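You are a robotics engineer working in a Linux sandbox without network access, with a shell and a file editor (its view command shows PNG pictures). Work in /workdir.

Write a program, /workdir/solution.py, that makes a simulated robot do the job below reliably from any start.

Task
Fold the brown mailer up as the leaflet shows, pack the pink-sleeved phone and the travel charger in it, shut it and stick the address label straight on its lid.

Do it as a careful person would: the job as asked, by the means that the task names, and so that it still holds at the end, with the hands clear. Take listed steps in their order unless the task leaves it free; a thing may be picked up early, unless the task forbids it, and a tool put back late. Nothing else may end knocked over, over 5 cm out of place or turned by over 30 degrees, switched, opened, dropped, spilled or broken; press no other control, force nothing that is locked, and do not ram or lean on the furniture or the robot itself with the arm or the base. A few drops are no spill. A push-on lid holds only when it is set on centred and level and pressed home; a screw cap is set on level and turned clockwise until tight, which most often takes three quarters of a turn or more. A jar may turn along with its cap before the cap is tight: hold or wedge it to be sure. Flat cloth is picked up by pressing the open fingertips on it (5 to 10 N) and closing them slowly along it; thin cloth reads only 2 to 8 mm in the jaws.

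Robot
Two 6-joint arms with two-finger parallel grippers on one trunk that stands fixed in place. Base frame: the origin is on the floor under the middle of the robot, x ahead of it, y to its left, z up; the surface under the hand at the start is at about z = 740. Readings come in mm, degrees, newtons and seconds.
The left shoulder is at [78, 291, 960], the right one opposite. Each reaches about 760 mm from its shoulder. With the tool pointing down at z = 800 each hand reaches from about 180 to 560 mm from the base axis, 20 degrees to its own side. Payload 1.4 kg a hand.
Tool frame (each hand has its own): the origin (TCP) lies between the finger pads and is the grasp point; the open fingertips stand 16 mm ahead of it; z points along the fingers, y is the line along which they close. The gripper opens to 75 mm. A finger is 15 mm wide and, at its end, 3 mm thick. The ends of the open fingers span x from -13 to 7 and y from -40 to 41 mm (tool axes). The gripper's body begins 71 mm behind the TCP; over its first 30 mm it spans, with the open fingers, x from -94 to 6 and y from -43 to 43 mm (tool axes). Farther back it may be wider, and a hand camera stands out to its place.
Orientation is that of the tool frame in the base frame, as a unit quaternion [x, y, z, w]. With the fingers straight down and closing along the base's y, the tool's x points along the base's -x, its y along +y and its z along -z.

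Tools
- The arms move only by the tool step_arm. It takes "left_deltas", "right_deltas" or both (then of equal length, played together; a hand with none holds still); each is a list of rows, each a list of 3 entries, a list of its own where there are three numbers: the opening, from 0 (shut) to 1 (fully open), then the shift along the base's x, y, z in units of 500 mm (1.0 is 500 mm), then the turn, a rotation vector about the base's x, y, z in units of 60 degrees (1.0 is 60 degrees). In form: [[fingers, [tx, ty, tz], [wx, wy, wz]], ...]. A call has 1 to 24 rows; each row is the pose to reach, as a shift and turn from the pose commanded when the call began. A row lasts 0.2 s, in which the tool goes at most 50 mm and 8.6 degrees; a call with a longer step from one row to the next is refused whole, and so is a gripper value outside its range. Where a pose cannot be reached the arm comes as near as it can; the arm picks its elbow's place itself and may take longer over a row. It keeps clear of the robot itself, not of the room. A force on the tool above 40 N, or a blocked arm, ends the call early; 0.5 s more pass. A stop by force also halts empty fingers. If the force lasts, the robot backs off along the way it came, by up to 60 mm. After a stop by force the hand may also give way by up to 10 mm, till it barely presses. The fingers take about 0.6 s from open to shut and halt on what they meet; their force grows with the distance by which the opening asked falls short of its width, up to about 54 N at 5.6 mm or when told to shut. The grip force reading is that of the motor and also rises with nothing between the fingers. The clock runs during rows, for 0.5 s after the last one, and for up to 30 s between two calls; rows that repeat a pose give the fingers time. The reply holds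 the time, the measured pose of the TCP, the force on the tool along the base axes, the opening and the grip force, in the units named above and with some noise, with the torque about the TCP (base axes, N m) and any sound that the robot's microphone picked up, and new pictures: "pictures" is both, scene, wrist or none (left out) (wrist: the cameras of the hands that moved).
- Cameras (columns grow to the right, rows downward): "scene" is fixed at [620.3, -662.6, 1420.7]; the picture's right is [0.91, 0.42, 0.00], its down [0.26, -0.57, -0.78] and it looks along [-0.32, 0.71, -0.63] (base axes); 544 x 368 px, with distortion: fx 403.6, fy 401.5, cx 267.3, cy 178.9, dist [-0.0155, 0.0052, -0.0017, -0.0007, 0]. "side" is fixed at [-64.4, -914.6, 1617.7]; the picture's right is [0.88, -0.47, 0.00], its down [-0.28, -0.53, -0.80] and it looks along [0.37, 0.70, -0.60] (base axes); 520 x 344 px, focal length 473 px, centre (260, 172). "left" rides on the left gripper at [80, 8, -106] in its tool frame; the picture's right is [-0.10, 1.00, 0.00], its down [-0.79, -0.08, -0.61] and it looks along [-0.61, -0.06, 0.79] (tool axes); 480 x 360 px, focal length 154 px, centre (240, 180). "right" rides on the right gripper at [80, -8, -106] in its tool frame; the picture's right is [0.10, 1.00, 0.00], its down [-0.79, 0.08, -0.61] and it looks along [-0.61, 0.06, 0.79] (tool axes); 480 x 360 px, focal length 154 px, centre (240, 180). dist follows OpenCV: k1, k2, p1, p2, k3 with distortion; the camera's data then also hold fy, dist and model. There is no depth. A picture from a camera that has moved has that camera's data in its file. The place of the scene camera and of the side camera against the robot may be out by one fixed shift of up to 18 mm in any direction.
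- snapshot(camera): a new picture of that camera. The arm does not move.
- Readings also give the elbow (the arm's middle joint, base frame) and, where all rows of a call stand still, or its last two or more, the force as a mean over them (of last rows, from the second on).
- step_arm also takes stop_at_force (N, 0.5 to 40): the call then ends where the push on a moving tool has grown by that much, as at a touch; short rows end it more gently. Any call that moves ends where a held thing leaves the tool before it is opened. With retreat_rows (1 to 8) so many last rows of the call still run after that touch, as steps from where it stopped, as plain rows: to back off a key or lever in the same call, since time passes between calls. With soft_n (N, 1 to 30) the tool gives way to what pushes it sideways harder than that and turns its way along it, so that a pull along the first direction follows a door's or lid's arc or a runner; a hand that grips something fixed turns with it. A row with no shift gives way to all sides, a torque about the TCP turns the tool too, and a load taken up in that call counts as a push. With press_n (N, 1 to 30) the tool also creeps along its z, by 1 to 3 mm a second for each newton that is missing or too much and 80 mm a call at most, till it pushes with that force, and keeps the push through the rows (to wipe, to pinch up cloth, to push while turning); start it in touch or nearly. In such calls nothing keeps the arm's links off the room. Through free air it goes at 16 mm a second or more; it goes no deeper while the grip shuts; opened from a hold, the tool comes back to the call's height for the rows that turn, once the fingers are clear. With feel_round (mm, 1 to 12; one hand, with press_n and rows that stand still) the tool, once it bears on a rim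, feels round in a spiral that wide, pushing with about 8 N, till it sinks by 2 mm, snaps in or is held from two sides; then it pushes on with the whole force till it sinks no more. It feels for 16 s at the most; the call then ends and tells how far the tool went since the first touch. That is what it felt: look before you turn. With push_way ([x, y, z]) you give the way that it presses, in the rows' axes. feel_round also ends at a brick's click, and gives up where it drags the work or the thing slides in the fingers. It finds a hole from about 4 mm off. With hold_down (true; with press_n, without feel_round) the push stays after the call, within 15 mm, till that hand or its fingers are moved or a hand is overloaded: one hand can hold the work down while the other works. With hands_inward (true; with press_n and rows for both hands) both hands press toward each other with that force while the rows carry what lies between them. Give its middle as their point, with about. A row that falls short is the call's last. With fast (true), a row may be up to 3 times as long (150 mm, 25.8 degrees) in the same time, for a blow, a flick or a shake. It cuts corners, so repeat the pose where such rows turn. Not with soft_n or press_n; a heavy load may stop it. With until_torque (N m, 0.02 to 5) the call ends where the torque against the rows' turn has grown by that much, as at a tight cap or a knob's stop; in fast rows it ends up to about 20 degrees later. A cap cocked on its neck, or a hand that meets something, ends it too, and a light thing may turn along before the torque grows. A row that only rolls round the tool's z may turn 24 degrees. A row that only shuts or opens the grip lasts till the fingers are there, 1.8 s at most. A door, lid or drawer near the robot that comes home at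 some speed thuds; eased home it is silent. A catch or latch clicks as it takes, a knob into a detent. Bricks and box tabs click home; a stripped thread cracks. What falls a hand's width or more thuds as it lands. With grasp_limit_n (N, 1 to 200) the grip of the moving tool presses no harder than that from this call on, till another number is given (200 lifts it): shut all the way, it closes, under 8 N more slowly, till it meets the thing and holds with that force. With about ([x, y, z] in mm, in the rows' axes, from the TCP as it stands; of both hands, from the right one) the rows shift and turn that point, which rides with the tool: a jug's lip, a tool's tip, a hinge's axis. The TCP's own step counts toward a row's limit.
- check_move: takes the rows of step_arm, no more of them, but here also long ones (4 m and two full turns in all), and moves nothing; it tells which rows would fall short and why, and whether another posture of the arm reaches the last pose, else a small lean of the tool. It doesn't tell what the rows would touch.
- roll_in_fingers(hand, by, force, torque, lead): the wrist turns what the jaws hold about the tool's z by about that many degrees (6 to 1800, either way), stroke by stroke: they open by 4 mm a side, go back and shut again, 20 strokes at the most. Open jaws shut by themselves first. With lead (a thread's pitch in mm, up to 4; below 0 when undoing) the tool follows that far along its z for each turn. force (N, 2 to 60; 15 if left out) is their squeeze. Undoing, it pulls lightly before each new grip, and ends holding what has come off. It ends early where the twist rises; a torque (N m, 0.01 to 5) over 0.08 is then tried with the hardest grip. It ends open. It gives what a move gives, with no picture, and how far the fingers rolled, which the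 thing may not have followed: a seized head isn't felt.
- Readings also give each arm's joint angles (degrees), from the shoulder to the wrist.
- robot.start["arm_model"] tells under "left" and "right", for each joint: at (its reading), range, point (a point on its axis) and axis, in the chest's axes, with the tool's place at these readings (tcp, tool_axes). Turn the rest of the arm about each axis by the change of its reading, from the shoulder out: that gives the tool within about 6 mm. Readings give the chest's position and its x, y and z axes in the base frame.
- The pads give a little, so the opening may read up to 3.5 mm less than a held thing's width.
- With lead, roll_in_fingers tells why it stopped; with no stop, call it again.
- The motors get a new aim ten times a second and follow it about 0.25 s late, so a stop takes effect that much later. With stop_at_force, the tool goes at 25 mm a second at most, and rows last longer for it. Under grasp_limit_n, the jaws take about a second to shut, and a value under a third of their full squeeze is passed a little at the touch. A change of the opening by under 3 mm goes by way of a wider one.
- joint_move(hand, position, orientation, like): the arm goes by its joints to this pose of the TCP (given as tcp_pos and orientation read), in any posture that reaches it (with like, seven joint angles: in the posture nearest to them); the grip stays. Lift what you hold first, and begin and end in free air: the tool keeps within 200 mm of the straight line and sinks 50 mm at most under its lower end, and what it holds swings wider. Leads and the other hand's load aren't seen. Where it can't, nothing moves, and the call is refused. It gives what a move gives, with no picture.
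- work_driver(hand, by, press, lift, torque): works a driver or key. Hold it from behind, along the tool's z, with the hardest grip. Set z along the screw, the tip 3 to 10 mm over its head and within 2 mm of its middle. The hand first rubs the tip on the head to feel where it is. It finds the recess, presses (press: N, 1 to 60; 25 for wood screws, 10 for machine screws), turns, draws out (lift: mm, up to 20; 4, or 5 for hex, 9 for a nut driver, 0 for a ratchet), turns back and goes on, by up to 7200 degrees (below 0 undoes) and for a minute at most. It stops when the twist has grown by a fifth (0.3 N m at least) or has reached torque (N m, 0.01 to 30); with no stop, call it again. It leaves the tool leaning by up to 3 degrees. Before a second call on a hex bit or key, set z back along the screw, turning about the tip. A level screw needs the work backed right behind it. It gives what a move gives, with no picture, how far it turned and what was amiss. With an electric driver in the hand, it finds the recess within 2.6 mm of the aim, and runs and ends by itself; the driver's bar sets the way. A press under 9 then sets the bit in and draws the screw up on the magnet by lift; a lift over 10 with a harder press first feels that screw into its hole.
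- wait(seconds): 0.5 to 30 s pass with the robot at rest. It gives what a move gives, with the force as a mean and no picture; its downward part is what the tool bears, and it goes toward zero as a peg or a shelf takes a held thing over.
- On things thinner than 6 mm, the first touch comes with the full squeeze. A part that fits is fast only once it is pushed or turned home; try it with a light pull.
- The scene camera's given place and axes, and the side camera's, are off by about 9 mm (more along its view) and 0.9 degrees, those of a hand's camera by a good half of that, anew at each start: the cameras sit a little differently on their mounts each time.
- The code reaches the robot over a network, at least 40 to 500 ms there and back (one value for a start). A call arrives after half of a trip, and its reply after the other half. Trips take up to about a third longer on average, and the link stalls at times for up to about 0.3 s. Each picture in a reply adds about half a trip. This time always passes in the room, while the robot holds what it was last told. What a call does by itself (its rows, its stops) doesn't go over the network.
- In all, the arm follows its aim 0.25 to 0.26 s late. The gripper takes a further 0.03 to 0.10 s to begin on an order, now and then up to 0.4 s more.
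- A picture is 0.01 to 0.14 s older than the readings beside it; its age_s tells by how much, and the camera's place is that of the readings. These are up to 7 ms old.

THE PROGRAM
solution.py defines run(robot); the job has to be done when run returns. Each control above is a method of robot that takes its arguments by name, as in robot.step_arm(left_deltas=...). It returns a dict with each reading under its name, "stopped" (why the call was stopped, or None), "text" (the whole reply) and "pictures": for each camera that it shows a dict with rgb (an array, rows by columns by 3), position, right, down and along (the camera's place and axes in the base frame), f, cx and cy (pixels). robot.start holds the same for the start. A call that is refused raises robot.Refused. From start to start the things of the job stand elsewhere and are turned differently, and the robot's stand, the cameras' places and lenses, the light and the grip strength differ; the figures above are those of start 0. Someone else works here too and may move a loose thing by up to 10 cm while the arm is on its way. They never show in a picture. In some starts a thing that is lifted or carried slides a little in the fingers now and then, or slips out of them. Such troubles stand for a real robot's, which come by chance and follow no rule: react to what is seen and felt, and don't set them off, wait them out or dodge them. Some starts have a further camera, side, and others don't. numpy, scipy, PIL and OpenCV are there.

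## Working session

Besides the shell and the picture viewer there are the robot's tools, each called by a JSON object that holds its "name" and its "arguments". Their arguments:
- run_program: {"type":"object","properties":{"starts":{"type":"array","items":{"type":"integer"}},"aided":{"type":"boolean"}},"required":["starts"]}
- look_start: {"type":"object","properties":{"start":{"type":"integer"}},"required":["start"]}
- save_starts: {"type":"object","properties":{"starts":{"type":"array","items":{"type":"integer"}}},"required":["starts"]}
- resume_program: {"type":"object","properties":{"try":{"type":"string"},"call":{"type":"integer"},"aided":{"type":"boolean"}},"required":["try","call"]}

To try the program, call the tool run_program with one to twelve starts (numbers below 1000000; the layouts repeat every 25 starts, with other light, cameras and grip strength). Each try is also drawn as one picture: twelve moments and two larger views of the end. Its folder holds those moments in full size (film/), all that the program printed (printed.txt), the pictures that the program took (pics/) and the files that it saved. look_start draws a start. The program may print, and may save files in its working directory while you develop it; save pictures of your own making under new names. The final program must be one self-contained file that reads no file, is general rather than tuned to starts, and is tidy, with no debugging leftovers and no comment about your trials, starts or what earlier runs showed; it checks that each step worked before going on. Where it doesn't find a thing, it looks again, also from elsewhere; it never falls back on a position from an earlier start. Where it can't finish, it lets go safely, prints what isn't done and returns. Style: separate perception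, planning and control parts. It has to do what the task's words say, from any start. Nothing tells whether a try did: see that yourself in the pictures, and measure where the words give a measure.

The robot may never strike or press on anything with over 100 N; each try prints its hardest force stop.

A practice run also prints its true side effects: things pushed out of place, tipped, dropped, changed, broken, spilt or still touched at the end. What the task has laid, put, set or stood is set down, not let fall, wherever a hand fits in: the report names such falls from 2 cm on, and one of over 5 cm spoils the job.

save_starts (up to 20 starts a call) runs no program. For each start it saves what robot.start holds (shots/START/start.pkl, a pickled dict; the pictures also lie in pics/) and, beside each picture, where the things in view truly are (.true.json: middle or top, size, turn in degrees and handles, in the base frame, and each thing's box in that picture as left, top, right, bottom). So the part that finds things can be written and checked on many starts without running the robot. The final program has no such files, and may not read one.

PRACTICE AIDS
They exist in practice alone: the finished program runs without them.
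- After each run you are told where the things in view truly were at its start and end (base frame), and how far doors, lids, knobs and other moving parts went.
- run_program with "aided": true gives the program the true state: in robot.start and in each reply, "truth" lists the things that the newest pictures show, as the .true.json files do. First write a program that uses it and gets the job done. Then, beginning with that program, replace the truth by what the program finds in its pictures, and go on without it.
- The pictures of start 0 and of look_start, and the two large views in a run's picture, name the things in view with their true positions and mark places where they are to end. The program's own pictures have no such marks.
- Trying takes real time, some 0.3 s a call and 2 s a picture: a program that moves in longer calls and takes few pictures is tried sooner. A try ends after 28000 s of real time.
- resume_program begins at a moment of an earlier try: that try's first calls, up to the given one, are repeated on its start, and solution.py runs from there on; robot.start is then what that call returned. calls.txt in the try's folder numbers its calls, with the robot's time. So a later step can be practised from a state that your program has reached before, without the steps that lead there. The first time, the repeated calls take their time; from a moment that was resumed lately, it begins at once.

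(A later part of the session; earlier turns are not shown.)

```bash
cd /workdir && grep -n "" runs/090_start119/calls.txt | sed -n 445,502p | awk '{printf "%s %s %s; ", $1,$2,$4}'; ls runs/090_start119/pics | tail -70 | tr '\n' ' '; cat src/30_arm.py
```

```text
445:445 1051.9 step_arm; 446:446 1053.7 step_arm; 447:447 1057.4 step_arm; 448:448 1060.9 step_arm; 449:449 1063.7 step_arm; 450:450 1067.9 step_arm; 451:451 1069.2 wait; 452:452 1069.4 snapshot; 453:453 1069.8 snapshot; 454:454 1075.4 step_arm; 455:455 1077.4 step_arm; 456:456 1079.0 step_arm; 457:457 1083.4 step_arm; 458:458 1087.9 step_arm; 459:459 1088.8 step_arm; 460:460 1089.8 step_arm; 461:461 1090.8 step_arm; 462:462 1092.4 step_arm; 463:463 1094.8 step_arm; 464:464 1099.3 step_arm; 465:465 1105.8 step_arm; 466:466 1107.3 step_arm; 467:467 1109.0 step_arm; 468:468 1110.3 step_arm; 469:469 1111.5 step_arm; 470:470 1113.7 step_arm; 471:471 1115.7 step_arm; 472:472 1117.5 step_arm; 473:473 1119.7 step_arm; 474:474 1126.7 step_arm; 475:475 1130.4 step_arm; 476:476 1131.7 wait; 477:477 1131.9 snapshot; 478:478 1132.3 snapshot; 479:479 1134.8 step_arm; 480:480 1136.0 wait; 481:481 1136.3 snapshot; 482:482 1143.9 step_arm; 483:483 1145.1 wait; 484:484 1145.4 snapshot; 485:485 1147.2 step_arm; 486:486 1148.2 step_arm; 487:487 1149.1 step_arm; 488:488 1150.2 step_arm; 489:489 1154.2 step_arm; 490:490 1157.8 step_arm; 491:491 1159.6 step_arm; 492:492 1161.2 step_arm; 493:493 1162.8 step_arm; 494:494 1163.9 step_arm; 495:495 1165.3 step_arm; 496:496 1166.9 step_arm; 497:497 1168.5 step_arm; 498:498 1169.5 joint_move; 499:499 1170.5 joint_move; 500:500 1172.1 step_arm; 501:501 1178.1 step_arm; 502:502 1179.4 wait; 562_right.json 562_right.png 565_right.json 565_right.png 568_right.json 568_right.png 571_right.json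 571_right.png 574_right.json 574_right.png 577_left.json 577_left.png 580_left.json 580_left.png 583_left.json 583_left.png 586_left.json 586_left.png 599_left.json 599_left.png 600_right.json 600_right.png 612_left.json 612_left.png 613_right.json 613_right.png 616_right.json 616_right.png 619_right.json 619_right.png 622_right.json 622_right.png 625_right.json 625_right.png 628_left.json 628_left.png 631_left.json 631_left.png 634_left.json 634_left.png 637_left.json 637_left.png 649_left.json 649_left.png 650_right.json 650_right.png 653_right.json 653_right.png 656_right.json 656_right.png 659_right.json 659_right.png 662_right.json 662_right.png 665_left.json 665_left.png 668_left.json 668_left.png 671_left.json 671_left.png 674_left.json 674_left.png 685_left.json 685_left.png 686_right.json 686_right.png 699_left.json 699_left.png 700_right.json 700_right.png 

# ============================================================================ arm control

JOINTS = [0, 1, 3, 4, 5, 6]                                     # the third reading is a fixed joint
COMPLIANCE = np.array([0.72, 0.72, 0.72, 5.4, 5.4, 5.4])        # motor control, degrees per N m
FLEX = np.array([0.05, 0.05, 0.05, 0.75, 0.75, 0.75])           # beyond the motor, degrees per N m
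SAG = np.array([0.0, 0.13, 0.05, 0.9, 0.85, 0.0])               # the same under the gripper's own weight
FRICTION = np.array([0.18, 0.45, 0.42, 0.28, 0.3, 0.3])         # degrees by which a joint trails
TIP = shift(4.5, 0, 17.5)                                       # between the fingertips, in the tool frame
OPEN = 75.0
FAST, BRISK, SLOW = 40.0, 15.0, 5.0                             # mm per row

Stop = namedtuple("Stop", "pose gap step push", defaults=(None, FAST, (0, 0, 0)))
Stop.__doc__ = "A fingertip pose to reach, the opening, the pace, and the force (N) to exert there."


class Trouble(Exception):
    """A step did not go as planned."""


class OutOfReach(Trouble):
    """A hand could not get to a pose."""


def raised(stop, height):
    return stop._replace(pose=shift(0, 0, height) @ stop.pose)


def backed(stop, distance):
    """The stop moved back along the fingers."""
    return stop._replace(pose=stop.pose @ shift(0, 0, -distance))


def blend(a, b, share):
    pose = turn(share * turn_of(b @ inv(a))) @ a
    pose[:3, 3] = a[:3, 3] + share * (b[:3, 3] - a[:3, 3])
    return pose


def difference(a, b):
    """Shift and turn that lead from pose b to pose a."""
    return np.concatenate([a[:3, 3] - b[:3, 3], turn_of(a @ inv(b))])


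class Arm:
    """Kinematics of one arm, both as its motors read them and as calibrated."""

    SLACK = np.array([3.0] * 6 + [20, 20, 6, 0.4, 1.2, 1.5] + [5, 5, 6, 0.5, 0.4, 0.4])

    def __init__(self, hand, start):
        model = start["arm_model"][hand]
        chest = shift(*start["chest position"])
        chest[:3, :3] = Rotation.from_matrix(np.transpose(start["chest axes"])).as_matrix()
        self.hand = hand
        self.zero = np.array(model["at"])[JOINTS]
        self.limits = np.array(model["range"])[JOINTS].T
        self.points = apply(chest, np.array(model["point"])[JOINTS])
        self.axes = unit(np.array(model["axis"])[JOINTS]) @ chest[:3, :3].T
        self.tool = shift(*model["tcp"])
        self.tool[:3, :3] = Rotation.from_matrix(np.transpose(model["tool_axes"])).as_matrix()
        self.tool = chest @ self.tool
        self.set_errors(np.zeros(18))

    def set_errors(self, errors):
        """Joint offsets, the error of the arm's foot and that of the camera's mount."""
        self.errors = errors
        self.foot = nudge(errors[6:12], self.points[0])
        self.mount = nudge(errors[12:], np.zeros(3))

    def chain(self, q):
        """Tool pose as read, with each joint's place and axis."""
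        pose, points, axes = np.eye(4), np.empty((6, 3)), np.empty((6, 3))
        for k in range(6):
            points[k], axes[k] = pose[:3, :3] @ self.points[k] + pose[:3, 3], pose[:3, :3] @ self.axes[k]
            step = turn(self.axes[k] * (q[k] - self.zero[k]))
            step[:3, 3] = self.points[k] - step[:3, :3] @ self.points[k]
            pose = pose @ step
        return pose @ self.tool, points, axes

    def levers(self, q):
        """Joint torques (N m) per newton on the fingertip, one row for each joint."""
        pose, points, axes = self.chain(q)
        return np.cross(axes, (pose @ TIP)[:3, 3] - points) / 1000

    def tip(self, q, load=0.0):
        """True fingertip pose at these motor angles, with `load` as outer torques on the joints."""
        pose, points, axes = self.chain(q)
        weight = np.cross(axes, apply(pose, (0, 0, -80)) - points)[:, 2] * -0.008
        return self.foot @ self.chain(q + self.errors[:6] + SAG * weight + FLEX * load)[0] @ TIP

    def camera(self, q, read):
        """True pose of the hand's camera, given its pose as read."""
        return self.tip(q) @ inv(self.chain(q)[0] @ TIP) @ read @ self.mount

    def solve(self, goal, q, forward=None):
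        """Motor angles near q that give this fingertip pose, and how far they miss it."""
        forward = forward or self.tip
        for _ in range(25):
            miss = difference(goal, forward(q))
            if np.abs(miss).max() < 0.05:
                break
            pose, points, axes = self.chain(q)
            slope = np.vstack([np.radians(np.cross(axes, (pose @ TIP)[:3, 3] - points)).T, axes.T])
            change = np.linalg.solve(slope.T @ slope + 0.002 * np.eye(6), slope.T @ miss)
            q = np.clip(q + change * min(1, 30 / np.abs(change).max()), *self.limits)
        return q, np.abs(miss).max()

    def reach(self, goal, q):
        """Like solve, but with the wrist free to turn the other way round."""
        seeds = [q] + [np.r_[q[:3], 30, 90, roll] for roll in (-90, 0, 90)]
        for seed in seeds:
            found, miss = self.solve(goal, seed)
            if miss < 1:
                break
        return found, miss

    def calibrate(self, sightings, fingertips):
        """Fit the errors to camera poses found in pictures and to the fingertips seen in them.

        A sighting is (motor angles, camera pose as read, view with the pose found, its covariance).
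        """
        q, read, view, _ = sightings[0]
        nominal = inv(self.chain(q)[0]) @ read
        floor = np.diag([0.6 ** 2] * 3 + [0.2 ** 2] * 3)
        weights = [np.linalg.cholesky(np.linalg.inv(cover + floor)).T for *_, cover in sightings]

        def misses(errors):
            self.set_errors(errors)
            out = []
            for (q, read, view, _), weight in zip(sightings, weights):
                change = view.pose @ inv(self.camera(q, read))
                out.append(weight @ np.concatenate([apply(change, view.pivot) - view.pivot, turn_of(change)]))
            return np.array(out)

        def residuals(errors):
            seen = misses(errors).ravel()
            tips = (view.project(SEEN_FINGERTIPS, nominal @ self.mount) - fingertips) / 0.5
            return np.concatenate([seen, tips.ravel(), errors / self.SLACK])

        errors = self.errors
        for loss in ("soft_l1", "cauchy"):
            errors = least_squares(residuals, errors, loss=loss, f_scale=2.0, x_scale=self.SLACK, ftol=1e-4).x
        self.misses = np.sqrt(np.mean(misses(errors) ** 2, axis=1)) #dev
        self.set_errors(errors)


class Hand:
    """What one arm was told and what it reads."""

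    def __init__(self, name, start):
        self.name, self.arm = name, Arm(name, start)
        self.read(start)
        self.opening = self.gap
        self.forget_aim()

    def read(self, reply):
        pose = shift(*reply[f"{self.name}_tcp_pos"])
        pose[:3, :3] = Rotation.from_quat(reply[f"{self.name}_orientation"]).as_matrix()
        q = np.array(reply[f"{self.name}_joint angles"])[JOINTS]
        self.q = self.arm.solve(pose @ TIP, q, lambda a: self.arm.chain(a)[0] @ TIP)[0]
        self.gap, self.grip = reply[f"{self.name}_finger_gap"], reply[f"{self.name}_grip_force"]

    def forget_aim(self):
        """Take the motors' aim to be where they stand, which is only roughly so."""
        self.aim, self.plan, self.lead, self.trim = self.q.copy(), self.q.copy(), np.zeros(6), np.zeros(6)
        self.goal, self.push, self.astray = self.arm.tip(self.q), np.zeros(3), True

    @property
    def load(self):
        """Outer torques on the joints."""
        return (self.q - self.aim + FRICTION * self.lead + self.trim) / COMPLIANCE

    @property
    def pose(self):
        return self.arm.tip(self.q, self.load)

    @property
    def place(self):
        return self.pose[:3, 3]

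    @property
    def lag(self):
        return np.linalg.norm(self.place - self.goal[:3, 3])

    @property
    def force(self):
        """Force that the fingertip exerts, from how far the joints trail their aim."""
        weight = COMPLIANCE / FRICTION
        return -np.linalg.lstsq(self.arm.levers(self.q) * weight[:, None], self.load * weight, rcond=None)[0]

    def rows(self, stops):
        """Aims and openings, row by row, that lead through these stops."""
        rows, goal, push, plan, lead, opening = [], self.goal, self.push, self.plan, self.lead, self.opening
        if any(stop.step >= FAST for stop in stops):
            self.trim = np.zeros(6)
        for stop in stops:
            way = difference(stop.pose, goal)
            travel = np.linalg.norm(way[:3]) + 4 * np.linalg.norm(stop.push - push)
            count = int(max(1, np.ceil(travel / stop.step), np.ceil(np.linalg.norm(way[3:]) / 7)))
            for share in np.arange(1, count + 1) / count:
                force = push + share * (stop.push - push)
                torque = self.arm.levers(plan) @ force
                q, miss = self.arm.solve(blend(goal, stop.pose, share), plan, lambda a: self.arm.tip(a, -torque))
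                if miss > 3:
                    raise Trouble(f"the {self.name} hand cannot reach {np.round(stop.pose[:3, 3])}")
                lead, plan = np.clip(lead + (q - plan) / 0.1, -1, 1), q
                aim = np.clip(q + FRICTION * lead + self.trim + COMPLIANCE * torque, *self.arm.limits)
                gap = opening if stop.gap is None else opening + share * (stop.gap - opening)
                strain = np.linalg.norm(difference(self.arm.chain(aim)[0], self.arm.chain(q)[0])[:3])
                straining = strain > 75 and np.linalg.norm(stop.push) > np.linalg.norm(push)
                rows += self.bridge(rows[-1][0] if rows else self.aim, aim, gap, SLOW if straining else 48)
            goal, push, opening = stop.pose, np.array(stop.push, float), rows[-1][1]
        return rows, (goal, push, plan, lead)

    def bridge(self, last, aim, gap, stride):
        """Rows that lead from one aim to the next in steps that the robot accepts and that do not shake the arm."""
        leap = difference(self.arm.chain(aim)[0], self.arm.chain(last)[0])
        parts = int(max(np.linalg.norm(leap[:3]) / stride, np.linalg.norm(leap[3:]) / 8.3, np.abs(aim - last)[:3].max() / 9)) + 1
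        return [(last + (aim - last) * (k + 1) / parts, gap) for k in range(parts)]

    def resume(self, rows):
        """Rows that take up these again after a halt, which put the motors' aim where they stand."""
        self.aim, self.astray = self.q.copy(), True
        return self.bridge(self.aim, *rows[0], SLOW) + rows[1:]

    def deltas(self, rows):
        start = self.arm.chain(self.aim)[0]
        ways = [difference(self.arm.chain(aim)[0], start) for aim, _ in rows]
        return [[float(np.clip(gap / OPEN, 0, 1)), (way[:3] / 500).tolist(), (way[3:] / 60).tolist()]
                for way, (_, gap) in zip(ways, rows)]


class Rig:
    """Both hands and the cameras."""

    def __init__(self, robot):
        self.robot = robot
        self.hands = {name: Hand(name, robot.start) for name in HANDS}
        self.clicks, self.resting = 0, True

    def __getitem__(self, name):
        return self.hands[name]

    def _take(self, reply):
        for hand in self.hands.values():
            hand.read(reply)
        self.clicks += reply["text"].count("click")
        self.resting = False
        return reply

    def move(self, paths, carrying=False):
        """Lead each hand named in `paths` through its stop or list of stops."""
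        plans = {name: self[name].rows([s] if isinstance(s, Stop) else s) for name, s in paths.items()}
        tracks = {name: rows for name, (rows, _) in plans.items()}
        while tracks:
            tracks = self._play(tracks, carrying)
        for name, (_, end) in plans.items():
            hand = self[name]
            hand.goal, hand.push, hand.plan, hand.lead = end

    def _play(self, tracks, carrying):
        """Run as many rows as one call takes and return the rest.

        Both arms halt when something leaves the fingers. That is trouble only while carrying.
        """
        count = min(24, max(map(len, tracks.values())))
        part = {name: (rows + rows[-1:] * count)[:count] for name, rows in tracks.items()}
        try:
            reply = self._take(self.robot.step_arm(**{f"{name}_deltas": self[name].deltas(rows) for name, rows in part.items()}))
        except self.robot.Refused as refusal:
            raise Trouble(f"a move was refused: {refusal}") from refusal
        for name, rows in part.items():
            self[name].aim, self[name].opening = rows[-1]
        lost = re.search(r"row (\d+).*held thing left", reply["text"])
        if lost and not carrying:
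            rest = {name: rows[int(lost.group(1)):] or rows[-1:] for name, rows in tracks.items()}
            return {name: hand.resume(rest.get(name, [(hand.aim, hand.opening)])) for name, hand in self.hands.items()}
        if reply["stopped"] or "short" in reply["text"] or "reach" in reply["text"]:
            for name in HANDS if reply["stopped"] else part:
                self[name].forget_aim()
            raise Trouble(reply["stopped"]) if reply["stopped"] else OutOfReach("a hand fell short of its goal")
        return {name: rows[count:] for name, rows in tracks.items() if rows[count:]}

    def anchor(self, name):
        """In free air: give the motors an aim that is known exactly."""
        hand = self[name]
        pose = hand.arm.chain(hand.q)[0]
        with suppress(self.robot.Refused):
            reply = self.robot.joint_move(hand=name, position=pose[:3, 3].tolist(),
                                          orientation=Rotation.from_matrix(pose[:3, :3]).as_quat().tolist())
            hand.forget_aim()
            hand.astray = False
            self._take(reply)

    def settle(self, *names, within=1.2):
        """In free air: make up for what the joints' friction left undone."""
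        for _ in range(3):
            off = [self[name] for name in names if self[name].lag > within]
            for hand in off:
                short = hand.plan - hand.q
                onward = (hand.aim - hand.q) * np.sign(short) > 0.6 * FRICTION
                needed = np.abs(short) > 0.06
                hand.trim = np.where(needed, np.where(onward, hand.trim + short, 0), hand.trim)
                hand.lead = np.where(needed & ~onward, np.sign(short), hand.lead)
            if off:
                self.move({hand.name: Stop(hand.goal, step=SLOW) for hand in off})

    def rest(self):
        """Wait till the arms have stopped swinging."""
        for _ in range(4):
            if not self.resting:
                before = [hand.q for hand in self.hands.values()]
                self._take(self.robot.wait(seconds=0.5))
                self.resting = np.abs(np.subtract([hand.q for hand in self.hands.values()], before)).max() < 0.4

    def look(self, name):
        """A new picture of one camera."""
        self.rest()
        picture = self.robot.snapshot(camera=name)["pictures"][name]
        view = View(name, picture)
        if name in HANDS:
            hand = self[name]
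            view.read, view.q = view.pose, hand.q
            view.pose = hand.arm.camera(hand.q, view.read)
            view.pivot, view.slack = hand.place, np.array([1.2] * 3 + [0.3] * 3)
        return view
```

View /workdir/runs/090_start119/film.png

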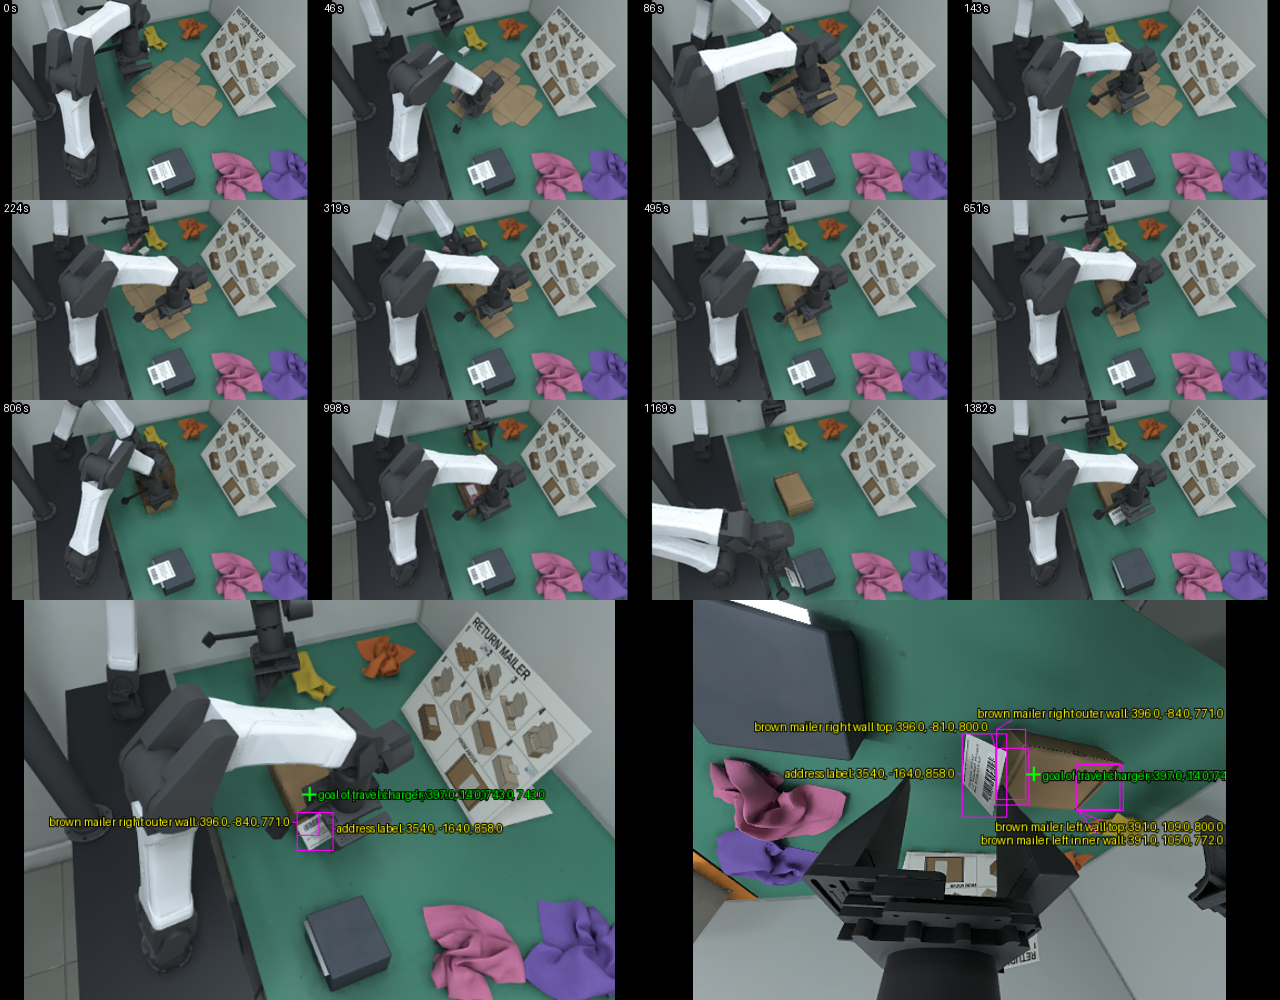

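View /workdir/runs/090_start119/film/10_1169s.png

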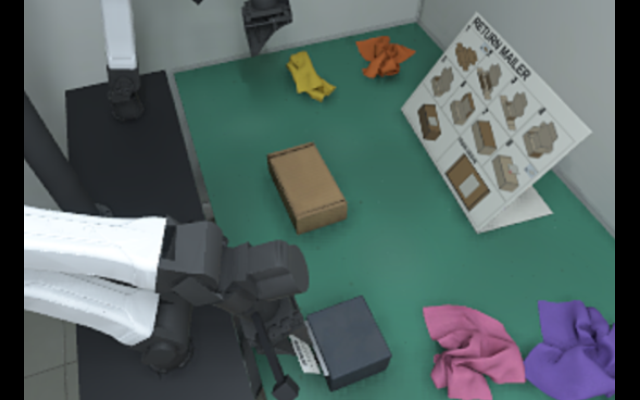

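```bash
cd /workdir && ls -d runs/*_start19 runs/*_start44 runs/*_start69 runs/*_start94 2>/dev/null; for r in $(ls -d runs/0[6-8]*_start19 runs/0[6-8]*_start44 2>/dev/null); do echo $r; grep -n -A14 "label turns" $r/log.txt | cut -c1-220 | head -30; done; cat src/dev.py
```

```text
runs/077_start19
runs/078_start19
runs/082_start44
runs/077_start19
runs/078_start19
runs/082_start44
206:   label turns (25, 90, 0) 10.12555208243711
207-   again label [-3.3  0.2 -0.5] 80 1.0 1.0
208-shut r[376.6 -130.6 86.7] e[0. 3.1 2.7] F[0.2 -0.1 -0.6] g0 | 
209-laid r[17.3 -18.1 68.1] e[-2.7 1.9 0.6] F[-0. -0.4 0.6] g0 | 
210-FIT#485 [405.5 24.4 -88.8] in729 sh0.91 fo0.91 d[7.5 4.4 0.2] l=88(92) lfe=84(90) low=96(90) lwt=90(84) liw=90(95) rfe=83(90) rbe=83(90) row=99(90) rwt=90(84) riw=90(95)
211-   label on lid [17.5  3.5  1.1] 155 0.96875
212-CP 8 485
213-== press the label down t=1144
214-FIT#487 [405.7 24.4 -88.7] in731 sh0.92 fo0.91 d[7.7 4.4 0.3] l=87(92) lfe=84(90) low=96(90) lwt=90(84) liw=90(95) rfe=82(90) rbe=84(90) row=99(90) rwt=90(84) riw=90(95)
215-   label on lid [17.4  3.3  0.9] 155 0.96875
216-wiped r[18.7 -20.5 61. ] e[1.3 10.3 0.5] F[-0.2 -3.4 -2.4] g0 | 398,20,741 -89 t0 tf=88
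217-wiped r[-4.9 -20.9 61. ] e[1.7 9.8 0.5] F[-0. -3.6 -2.3] g0 | 398,19,741 -89 t0 bw=91
218-wiped r[39.3 -20.4 61. ] e[1.9 10.3 0.5] F[0.1 -3.8 -2.2] g0 | 
219-FIT#502 [405.4 24.4 -88.5] in734 sh0.90 fo0.89 d[7.4 5.4 0.5] lfe=84(90) low=98(90) lwt=90(84) liw=90(95) rfe=83(90) rbe=84(90) row=100(90) rwt=90(84) riw=90(95)
220-   label on lid [17.9  2.2  0.9] 156 0.975


import pickle, base64, zlib, time
np.set_printoptions(precision=1,suppress=True,linewidth=200)
QUIET=()
import builtins,sys as _sys
def print(*a,**k):
    if 'DRY' in globals(): return builtins.print(*a)
    with open('log.txt','a') as f: builtins.print(*a,file=f)
    if str(a[0]).startswith(('trying','Traceback','calls','could not','done')): builtins.print(' '.join(map(str,a))[-330:])
class Spy:
    def __init__(s,robot):
        s.r=robot;s.start=robot.start;s.Refused=robot.Refused;s.log=[];s.truth={};s.n=N0;s.tag='';s.rig=None;s.shown={};s.all=False;s.note('start',{},robot.start)
    def note(s,f,k,o):
        for t in (o.get('truth') or []): s.truth[t['name']]=t;t['n']=s.n
        s.log.append(dict(f=f,n=s.n,tag=s.tag,o=o))
    def __getattr__(s,f):
        def call(**k):
            s.n+=1;o=getattr(s.r,f)(**k);s.note(f,k,o)
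            extra=[l for l in o['text'].split('\n') if l and not l.startswith(('stops so','t:','left_','right_','chest','left joints','right joints','truth','picture'))]
            if extra and f!='snapshot': print('  #%d'%s.n,f,' / '.join(extra)[:220])
            return o
        return call
    def box(s):
        b=s.truth['brown mailer'];return [*b['centre'][:2],b['yaw']]
    def angles(s):
        sh=lambda n:''.join(w[0] for w in n.split()[2:]) if n!='brown mailer lid' else 'lid'
        b=s.truth.get('brown mailer',{})
        w='%.0f,%.0f,%.0f %.0f t%s '%(*b['centre'],b['yaw'],b.get('tilt'));old=s.shown.get('box');s.shown['box']=w
        return (w if w!=old else '')+' '.join('%s=%.0f'%(sh(n),t['now']) for n,t in s.truth.items() if 'now' in t and t.get('n')==s.n and (s.all and abs(t['now'])>2 or abs(t['now']-s.shown.get(n,0))>1.5) and not s.shown.update({n:t['now']}))
def checkpoint(job,name):
    r=job.rig.robot;job.rig.robot=None
    def plain(x):
        if isinstance(x,Kind): return ('@K',x.name)
        if isinstance(x,dict): return {plain(k):plain(v) for k,v in x.items()}
        if isinstance(x,Table): return ('@','Table',dict(x.__dict__,room=np.minimum(x.room,255).astype(np.uint8)))
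        if type(x).__module__==Rig.__module__ and hasattr(x,'__dict__') and not isinstance(x,tuple): return ('@',type(x).__name__,plain(x.__dict__))
        return x
    pickle.dump(dict(n=r.n,job=plain(job),truth=r.truth),open(f'cp_{name}.pkl','wb'));job.rig.robot=r
    print('CP',name,r.n)
def restore(spy,state=None):
    def build(x):
        if isinstance(x,dict): return {build(k):build(v) for k,v in x.items()}
        if isinstance(x,tuple) and len(x)==2 and isinstance(x[0],str) and x[0]=='@K': return globals()[x[1].upper()]
        if isinstance(x,tuple) and len(x)==3 and isinstance(x[0],str) and x[0]=='@':
            o=object.__new__(globals()[x[1]]);o.__dict__.update(build(x[2]));return o
        return x
    d=pickle.loads(state or zlib.decompress(base64.b64decode(STATE)));job=build(d['job']);job.rig.robot=spy;spy.truth=d['truth']
    job.rig.clicks=0;job.locked=set()
    for h in job.rig.hands.values(): h.astray=True;h.grip=0
    if getattr(job,'table',None): job.table.room=job.table.room.astype(np.float32)
    if not hasattr(job,'feeder'): t=spy.truth['label feeder'];job.feeder=on_table(*t['centre'][:2],t['yaw']);job.things={};job.table=None
    return job
def tell(job,tag,*names,pic=None):
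    r=job.rig.robot;r.tag=tag
    if QUIET and tag not in QUIET: return
    r.all=bool(pic)
    if pic: [r.snapshot(camera=c) for c in pic.split()]
    B=inv(job.mailer.pose);s=tag
    for h in names:
        H=job.rig[h];s+=f' {h[0]}{apply(B,H.place)} e{B[:3,:3]@(H.place-H.goal[:3,3])} F{B[:3,:3]@H.force} g{H.gap:.0f}'
    x=''
    for sd in ('left','right'):
        o,p,q=[r.truth.get(f'brown mailer {sd} {n}',{}).get('now',0) for n in ('outer wall','wall top','inner wall')]
        if o+p+q>230 and names and names[0]==sd and tag in ('squeezed','light','eased','open','p5','p18'): x+=' TAB u%.2f z%.2f'%(98.2+58.1*cosd(o)+6.8*cosd(o+p)+59*cosd(o+p+q),1.5+58.1*sind(o)+6.8*sind(o+p)+59*sind(o+p+q))
    print(' '.join(s.replace('[ ','[').split()),'|',r.angles()+x)
    r.log[-1]['tips']={h:(job.rig[h].pose,job.rig[h].gap) for h in HANDS}
NAMES={'front':'front wall','back':'back wall','lid':'lid','tuck':'tuck flap'}
for sd,w in SIDE_HAND.items(): NAMES.update({('front_ear',sd):w+' front ear',('back_ear',sd):w+' back ear',('wing',sd):w+' lid wing',('outer',sd):w+' outer wall',('top',sd):w+' wall top',('inner',sd):w+' inner wall'})
def tell_fit(job,fit):
    r=job.rig.robot;m=fit.model;s='FIT#%d %s in%d sh%.2f fo%.2f '%(r.n,m.place,fit.inliers,fit.share,fit.found);r.log[-1]['fit']=(m.place.copy(),dict(m.folds),job.mailer.place.copy(),dict(job.mailer.folds))
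    if r.truth: s+='d%s '%(m.place-r.box())
    for k,a in m.folds.items():
        t=r.truth.get('brown mailer '+NAMES[k],{}).get('now',a)
        if abs(a-t)>4 or abs(a-job.mailer.folds[k])>7: s+='%s=%.0f(%.0f) '%(''.join(w[0] for w in NAMES[k].split()),a,t)
    print(' '.join(s.split()))
def steps(job,first,last=99):
    for k,(name,step) in enumerate(Job.STEPS):
        if first<=k<=last: print('==',name,'t=%.0f'%(time.time()-T0));ok=any(job.attempt(name,step) for _ in range(2));assert ok;checkpoint(job,str(k))
T0=time.time()
def cheat(job):
    job.mailer.place[:]=job.rig.robot.box()
def sync(job,*hands):
    if 'DRY' in globals(): return
    for h in hands or HANDS: job.rig.anchor(h)
    job.rig.robot.snapshot(camera='scene');cheat(job)
def run(robot):
    global STATE,N0
    if STATES: q=np.r_[np.array(robot.start['left_joint angles'])[JOINTS],np.array(robot.start['right_joint angles'])[JOINTS]];STATE,N0,_=min(STATES,key=lambda s:np.abs(q-s[2]).sum())
    spy=Spy(robot);t=time.time()
    try: experiment(restore(spy) if STATE else Job(spy),spy)
    except Exception:
        import traceback;e=_sys.exc_info();print('Traceback',*[f'{f.name}:{f.lineno}' for f in traceback.extract_tb(e[2])],repr(e[1]))
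    pickle.dump(spy.log,open('log.pkl','wb'));print('calls',spy.n,'real %.0f'%(time.time()-t))
```

```bash
cd /workdir && cat src/00_head.py | sed -n 1,94p && grep -n "FEEDER\|LABEL\|STAND" src/10_model.py && cat scan.py | head -50 && cat runs/090_start119/pics/*_right.json 2>/dev/null | head -0; ls runs/090_start119/pics | awk -F_ '$1>470 && $1<560' | tr '\n' ' '
```

```text
"""Fold a roll-end mailer, pack a phone and a charger in it, shut it and label it.

Parts: geometry, models of the things, perception, arm control, planning, the job's steps.
Units are mm and degrees. Poses are 4x4 matrices. The mailer's own frame has its origin on the
table under the middle of the base, u toward its right side wall, v toward the lid, z up.
"""
import re
from collections import namedtuple
from contextlib import contextmanager, suppress
from itertools import chain

import cv2
import numpy as np
from scipy.optimize import least_squares
from scipy.spatial.transform import Rotation

# ============================================================================ geometry

TABLE_Z = 740.0
STAND_FRONT = 175.0         # the robot's own stand reaches this far ahead
HANDS = ("left", "right")
SIDE_HAND = {-1: "left", 1: "right"}


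def sind(a):
    return np.sin(np.radians(a))


def cosd(a):
    return np.cos(np.radians(a))


def wrap(angle, period=360.0):
    return (angle + period / 2) % period - period / 2


def unit(v):
    v = np.asarray(v, float)
    return v / np.maximum(np.linalg.norm(v, axis=-1, keepdims=True), 1e-12)


def turn(vector):
    """Pose that turns by a rotation vector."""
    pose = np.eye(4)
    pose[:3, :3] = cv2.Rodrigues(np.radians(np.asarray(vector, float)))[0]
    return pose


def turn_of(pose):
    return np.degrees(cv2.Rodrigues(np.ascontiguousarray(pose[:3, :3]))[0][:, 0])


def rx(a):
    return turn((a, 0, 0))


def ry(a):
    return turn((0, a, 0))


def rz(a):
    return turn((0, 0, a))


def shift(x, y, z):
    pose = np.eye(4)
    pose[:3, 3] = x, y, z
    return pose


def inv(pose):
    out = np.eye(4)
    out[:3, :3] = pose[:3, :3].T
    out[:3, 3] = -pose[:3, :3].T @ pose[:3, 3]
    return out


def apply(pose, points):
    return np.asarray(points, float) @ pose[:3, :3].T + pose[:3, 3]


def on_table(x, y, yaw):
    return shift(x, y, TABLE_Z) @ rz(yaw)


def rectangle(length, width, x=0.0, y=0.0):
    return np.array([(-1, -1, 0), (1, -1, 0), (1, 1, 0), (-1, 1, 0)]) * (length / 2, width / 2, 0) + (x, y, 0)


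def nudge(error, about):
    """Pose change made of a shift error[:3] and a turn error[3:] about a point."""
    return shift(*(about + error[:3])) @ turn(error[3:]) @ shift(*-about)


9:LABEL_U = 20.0              # the leaflet shows the label this far right of the lid's middle
103:LABEL = Kind("label", (60, 80, 0), 75, "white")
104:FEEDER_SIZE, FEEDER_BEHIND = (120, 118, 75), 43.0       # its middle lies this far behind the label's
# scan.py: kinematic scans of composite moves (exec it)
import sys,glob,pickle,numpy as np
G=globals()
for f in sorted(glob.glob('/workdir/src/[0-9]*.py')): exec(compile(open(f).read().replace("if router.lack > 3: print('   tight route', side, round(router.lack))","REC['lack']=max(REC['lack'],router.lack)"),f,'exec'))
np.set_printoptions(precision=0,suppress=True,linewidth=200)
tell=lambda *a,**k:None
START=pickle.load(open('/workdir/shots/2/start.pkl','rb'))
MAPS=pickle.load(open('/workdir/maps.pkl','rb'))
class FR:
    start=START
REC={}
def dmove(self,paths,**o):
    for name,s in paths.items():
        H=self[name];rows,end=H.rows([s] if isinstance(s,Stop) else s);A=np.array([a for a,_ in rows])
        m=np.minimum(A-H.arm.limits[0],H.arm.limits[1]-A);m[:,2]-=10
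        if m.min()<REC['margin'][0]: REC['margin']=(m.min(),name[0]+str(m.min(0).argmin()),sys._getframe(1).f_code.co_name,sys._getframe(1).f_lineno)
        O=self[HANDS[1-HANDS.index(name)]];oc,orr=balls(O.arm,O.plan,O.opening)
        for q,g in rows[::2]:
            c,r=balls(H.arm,q,g);fn=sys._getframe(1).f_code.co_name
            d=(ROBOT_STAND.distance(c)-r).min()
            if d<REC['stand'][0]: REC['stand']=(d,fn)
            if JOB.feeder is not None and fn not in('peel_label',):
                d=(block(JOB.feeder@shift(0,-6,0),FEEDER_SIZE[0],FEEDER_SIZE[1]+12,75).distance(c)-r).min()
                if d<REC['feeder'][0]: REC['feeder']=(d,fn)
        REC['rows']+=len(rows)
        H.goal,H.push,H.plan,H.lead=end;H.q=H.plan.copy();H.aim,H.opening=rows[-1];H.gap=H.opening
    REC['calls']+=1
Rig.anchor=lambda self,n:setattr(self[n],'astray',False)
Rig.move=dmove;Rig.settle=lambda *a,**k:None
def attempt(act,place,folds={},label=None,errors=None):
    global JOB
    REC.update(margin=(99,),stand=(99,),feeder=(99,),lack=0,rows=0,calls=0)
    JOB=job=Job(FR);job.mailer=Mailer(place,folds)
    for h in HANDS:
        H=job.rig[h]
        if errors is not None: H.arm.set_errors(errors[h]);H.forget_aim()
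    if label is not None: job.note_feeder(Thing(LABEL,label))
    try:
        job.park(-1,1);REC.update(lack=0);act(job)
    except Trouble as e:
        import traceback;return 'FAIL '+' '.join(f'{f.name}:{f.lineno}' for f in traceback.extract_tb(e.__traceback__)[2:-2])+' '+str(e)[4:9]
    f=lambda t:' '.join(f'{x:.0f}' if isinstance(x,float) else str(x) for x in t)
    return f"m[{f(REC['margin'])}] "+' '.join(f"{k}[{f(REC[k])}]" for k in('stand','feeder') if REC[k][0]<25)+(f" lack {REC['lack']:.0f}" if REC['lack']>3 else '')
F1={'front':85,('front_ear',-1):-14,('front_ear',1):-14}
F2={**F1,'back':85,('back_ear',-1):-7,('back_ear',1):-7}
F3={**F2,**{(w+'_ear',s):90 for w in('front','back') for s in(-1,1)}}
F4={**F3,'front':89,**{(c,s):90 for c in('outer','top','inner') for s in(-1,1)}}
F5={**F4,('wing',1):92,('wing',-1):92}
F6={**F5,'back':90,'lid':90,'tuck':90}
def ears(j):
476_left.json 476_left.png 477_right.json 477_right.png 492_left.json 492_left.png 493_right.json 493_right.png 508_left.json 508_left.png 509_right.json 509_right.png 534_left.json 534_left.png 535_right.json 535_right.png 538_right.json 538_right.png 541_right.json 541_right.png 
```

```bash
cd /workdir && for r in runs/08[2-9]_start*; do [ -f $r/log.txt ] && (echo -n "$r: "; grep -h -A6 "label turns" $r/log.txt | grep -v "^FIT\|laid\|CP\|on lid\|==" | cut -c1-110 | tr '\n' ' '; echo); done 2>/dev/null | cut -c1-260 | tail -60
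```

```text
runs/082_start0:    label turns (25, 90, 0) 13.702318547816844    again label [-1.7 -1.3 -0.1] 80 1.0 1.0 shut r[346.8 -123.5 85.4] e[1. 0.7 1.4] F[-0.2 -0.2 0.2] g0 |  
runs/082_start12:    label turns (25, 90, 0) 11.396163613634442    again label [-1.3 -2.8  0. ] 80 1.0 1.0 shut r[482.3 -102. 83.3] e[-1. -3.5 -0.7] F[0.7 1.1 -1.5] g0 |  
runs/082_start33:    label turns (25, 90, 0) 19.86593072863124    again label [-1.4 -1.5 -0. ] 80 1.0 1.0 shut r[360.4 26.9 85.4] e[-0.2 -0.2 1.4] F[0.3 0.7 -1.1] g0 |  
runs/082_start39:    label turns (25, 90, 0) 7.408714053403301    again label [-1.3 -1.3  0.3] 80 1.0 1.0 shut r[457.7 -116.8 85.1] e[0.9 -1. 1.1] F[0.7 0.9 -1.8] g0 |  
runs/082_start40:    label turns (25, 90, 0) 34.616545846492755    again label [0.8 0.1 0.3] 80 1.0 1.0 shut r[286.5 -70.2 85.8] e[-0.3 3.6 1.8] F[0. -0.6 -0.7] g0 |  
runs/082_start42:    label turns (25, 90, 0) 15.604769551973817    again label [-1.5 -1.7  0.1] 80 1.0 1.0 shut r[307.9 -95. 85.2] e[-0.9 1.5 1.2] F[0.6 1.2 -2.7] g0 |  
runs/082_start43:    label turns (25, 90, 0) 45.68153863087625    again label [-2.2 -2.8  0.1] 80 1.0 1.0 shut r[403.6 -14.7 85.9] e[0.7 2. 1.9] F[-0. -0.3 -0.8] g0 |  
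runs/082_start44:    label turns (25, 90, 0) 10.12555208243711    again label [-3.3  0.2 -0.5] 80 1.0 1.0 shut r[376.6 -130.6 86.7] e[0. 3.1 2.7] F[0.2 -0.1 -0.6] g0 |  
runs/082_start45:    label turns (25, 90, 0) 13.075335808035831    again label [-1.4 -2.2 -0.1] 80 1.0 1.0 shut r[429.5 -11.7 84.1] e[-0.9 -1.4 0.1] F[0. -0.4 -0. ] g0 |     found label [ 440.7 -408.7  -87.7] 80 1.29    label turns (25, 90, 0) 10.3546573078068
runs/082_start47:    label turns (20, 90, 0) 11.601713944031815    again label [-1.2  1.2  0.2] 80 1.0 1.0 shut r[372.4 -148.6 86.2] e[0.8 3.7 2.2] F[-0.3 -0.5 -0.1] g1 |  
runs/082_start6:    label turns (25, -90, 0) 43.09055387991833 swung l[-100.4 26.3 45.5] e[2. 6.7 5.5] F[0.8 -2. -1.6] g0 r[97. -15.8 43.6] e[-1.4 2.2 3.6] F[-0.9 1.8 -1.7]     again label [ 0.3 -0.5 -1.2] 79 0.99 0.99 shut r[429.2 -188.5 85.7] e[-1. 0.3 1.7] 
runs/082_start7:    label turns (16, -90, -15) 13.318876751026309 swung l[-95.6 23.5 45.8] e[4.3 8.8 5.8] F[0.6 -2.3 -1.4] g0 r[96. -31.8 45.4] e[-3.8 -3.3 5.4] F[-0.6 2.5 -2.7    again label [-0.6 -0.7  0.3] 72 1.0 0.9 shut r[215.4 -293.5 85.9] e[-2.1 3.9 1.9
runs/083_start0: 
runs/083_start1: 
runs/083_start45: 
runs/084_start0: 
runs/084_start45: 
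runs/085_start20: 
runs/085_start45: 
runs/086_start13: 
runs/086_start20: 
runs/086_start45: 
runs/086_start7: 
runs/086_start70: 
runs/086_start95: 
runs/087_start20: 
runs/088_start20: 
runs/088_start45: 
runs/089_start26:    label turns (25, -90, 0) 39.0553617380291 swung l[-94.3 19.4 44. ] e[1.7 1.6 4. ] F[0.7 -1.7 -1.3] g0 r[101.2 -20.6 43.6] e[-3.4 0.2 3.6] F[-0.4 2. -1.5    again label [-2.  -0.4 -0.3] 80 1.0 1.0 up r[401.6 -316. 93.8] e[0.2 -0.8 1. ] F[0.
runs/089_start27:    label turns (25, 90, 0) 14.628384172364491    again label [-2.3 -2.2  0.1] 80 1.0 1.0 up r[380.3 -85.1 93.3] e[-0.3 1.1 0.4] F[0.1 0.1 -0.4] g75 |  near r[380.9 -113.5 80.1] e[-0.1 2.2 1. ] F[-0.3 -1.2 1.9] g10 |  shut r[380.3 -108.6 85.6]
runs/089_start28:    label turns (25, 90, 0) 36.851441053123835    again label [-0.4 -2.4 -0.5] 80 1.0 1.0 up r[345.1 -43.6 91.7] e[-1.4 -2.2 -1.1] F[0.6 0.6 -0.8] g74 |  near r[334.6 -66.5 80.5] e[2.1 0.9 1.4] F[-0.3 -0. -0.9] g9 |  shut r[335.1 -61.1 87.2] e
runs/089_start29:    label turns (25, 90, 0) 46.1473330908957    again label [-0.6 -4.7 -0.3] 80 1.0 1.0 up r[431.4 -5.4 94.5] e[0.8 0.8 1.7] F[-0.1 0.1 0.7] g75 |  near r[413.7 -28.5 80.2] e[1.4 0.9 1.1] F[-0.2 -0.1 -0.6] g8 |  shut r[415.2 -28.2 83.7] e[1.9 
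runs/089_start30:    label turns (25, -90, 0) 47.1727176041442 swung l[-93.5 33.3 46.4] e[3.7 6.1 6.4] F[0.8 -1.8 -2.1] g0 r[98.6 -26.1 45.1] e[-2.8 -5.2 5.1] F[-0.3 2.8 -2.    again label [ 1.4 -1.7 -0.7] 76 0.99 0.95 up r[290.1 -121.1 90.6] e[0.2 -2.8 -2.2] 
runs/089_start34:    label turns (25, 90, 0) 11.386747193257591    again label [-2.  -2.3  0.1] 80 1.0 1.0 up r[363. -62.4 90.5] e[1.7 2.8 -2.3] F[-1. -3.8 6.7] g75 |  near r[365.7 -91.4 77.7] e[-0.4 2.9 -1.4] F[-0.6 -3.7 6.3] g11 |  shut r[365.7 -89.2 82. ] e
runs/089_start35:    label turns (25, -90, 0) 35.36427117313535 swung l[-96. 26.7 46.5] e[3.1 8.1 6.5] F[0.8 -2.1 -1.9] g0 r[96.5 -23.5 44.3] e[-4.3 0.5 4.3] F[-0.4 2.1 -2. ]    again label [ 0.5 -0.1  0. ] 77 1.0 0.96 up r[409. -245. 94.2] e[0.8 -0.5 1.3] F[0
runs/089_start36: 
runs/089_start38:    label turns (25, -90, 0) 38.47925273933703 swung l[-96.5 23.5 44.6] e[2. 4.5 4.6] F[0.7 -2. -1.3] g0 r[98.9 -23.5 45.1] e[-1.8 2.4 5.1] F[-1. 2.1 -2.4] g    again label [ 0.2 -0.9 -0.7] 78 0.99 0.97 up r[285.2 -176. 92.7] e[-0.1 0.2 -0.2] 
runs/089_start41:    label turns (25, 90, 0) 23.677060504612342    again label [-3.5 -3.1 -0.2] 80 1.0 1.0 up r[341.6 -59.1 95.1] e[-1.8 3.9 2.3] F[0.5 -0. -1.2] g74 |  near r[337.7 -87.3 81.9] e[-0.4 4.6 2.8] F[-0.1 -0.9 -0.1] g9 |  shut r[337.7 -82.9 87. ] e
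runs/089_start46:    label turns (25, -90, 0) 36.88333939288047 swung l[-95.7 24.6 46.1] e[2.4 7.1 6.1] F[0.8 -2.2 -1.6] g0 r[98.8 -23.3 43.9] e[-3.1 1.2 3.9] F[-0.7 2.1 -1.8    again label [-0.3  0.3  0.1] 79 1.0 0.99 up r[387.4 -288.4 93.1] e[0.5 0.4 0.3] F[
runs/089_start48:    label turns (25, 90, 0) 18.80993813780762    again label [-1.5 -2.4  0. ] 80 1.0 1.0 up r[317.9 -66.6 93.4] e[0.1 0.4 0.5] F[-0. -0. 0.5] g75 |  near r[320.6 -95.9 80.2] e[0.9 0.5 1.1] F[0.2 1.4 -2.4] g10 |  shut r[319.6 -92.1 84.2] e[-0.1
```

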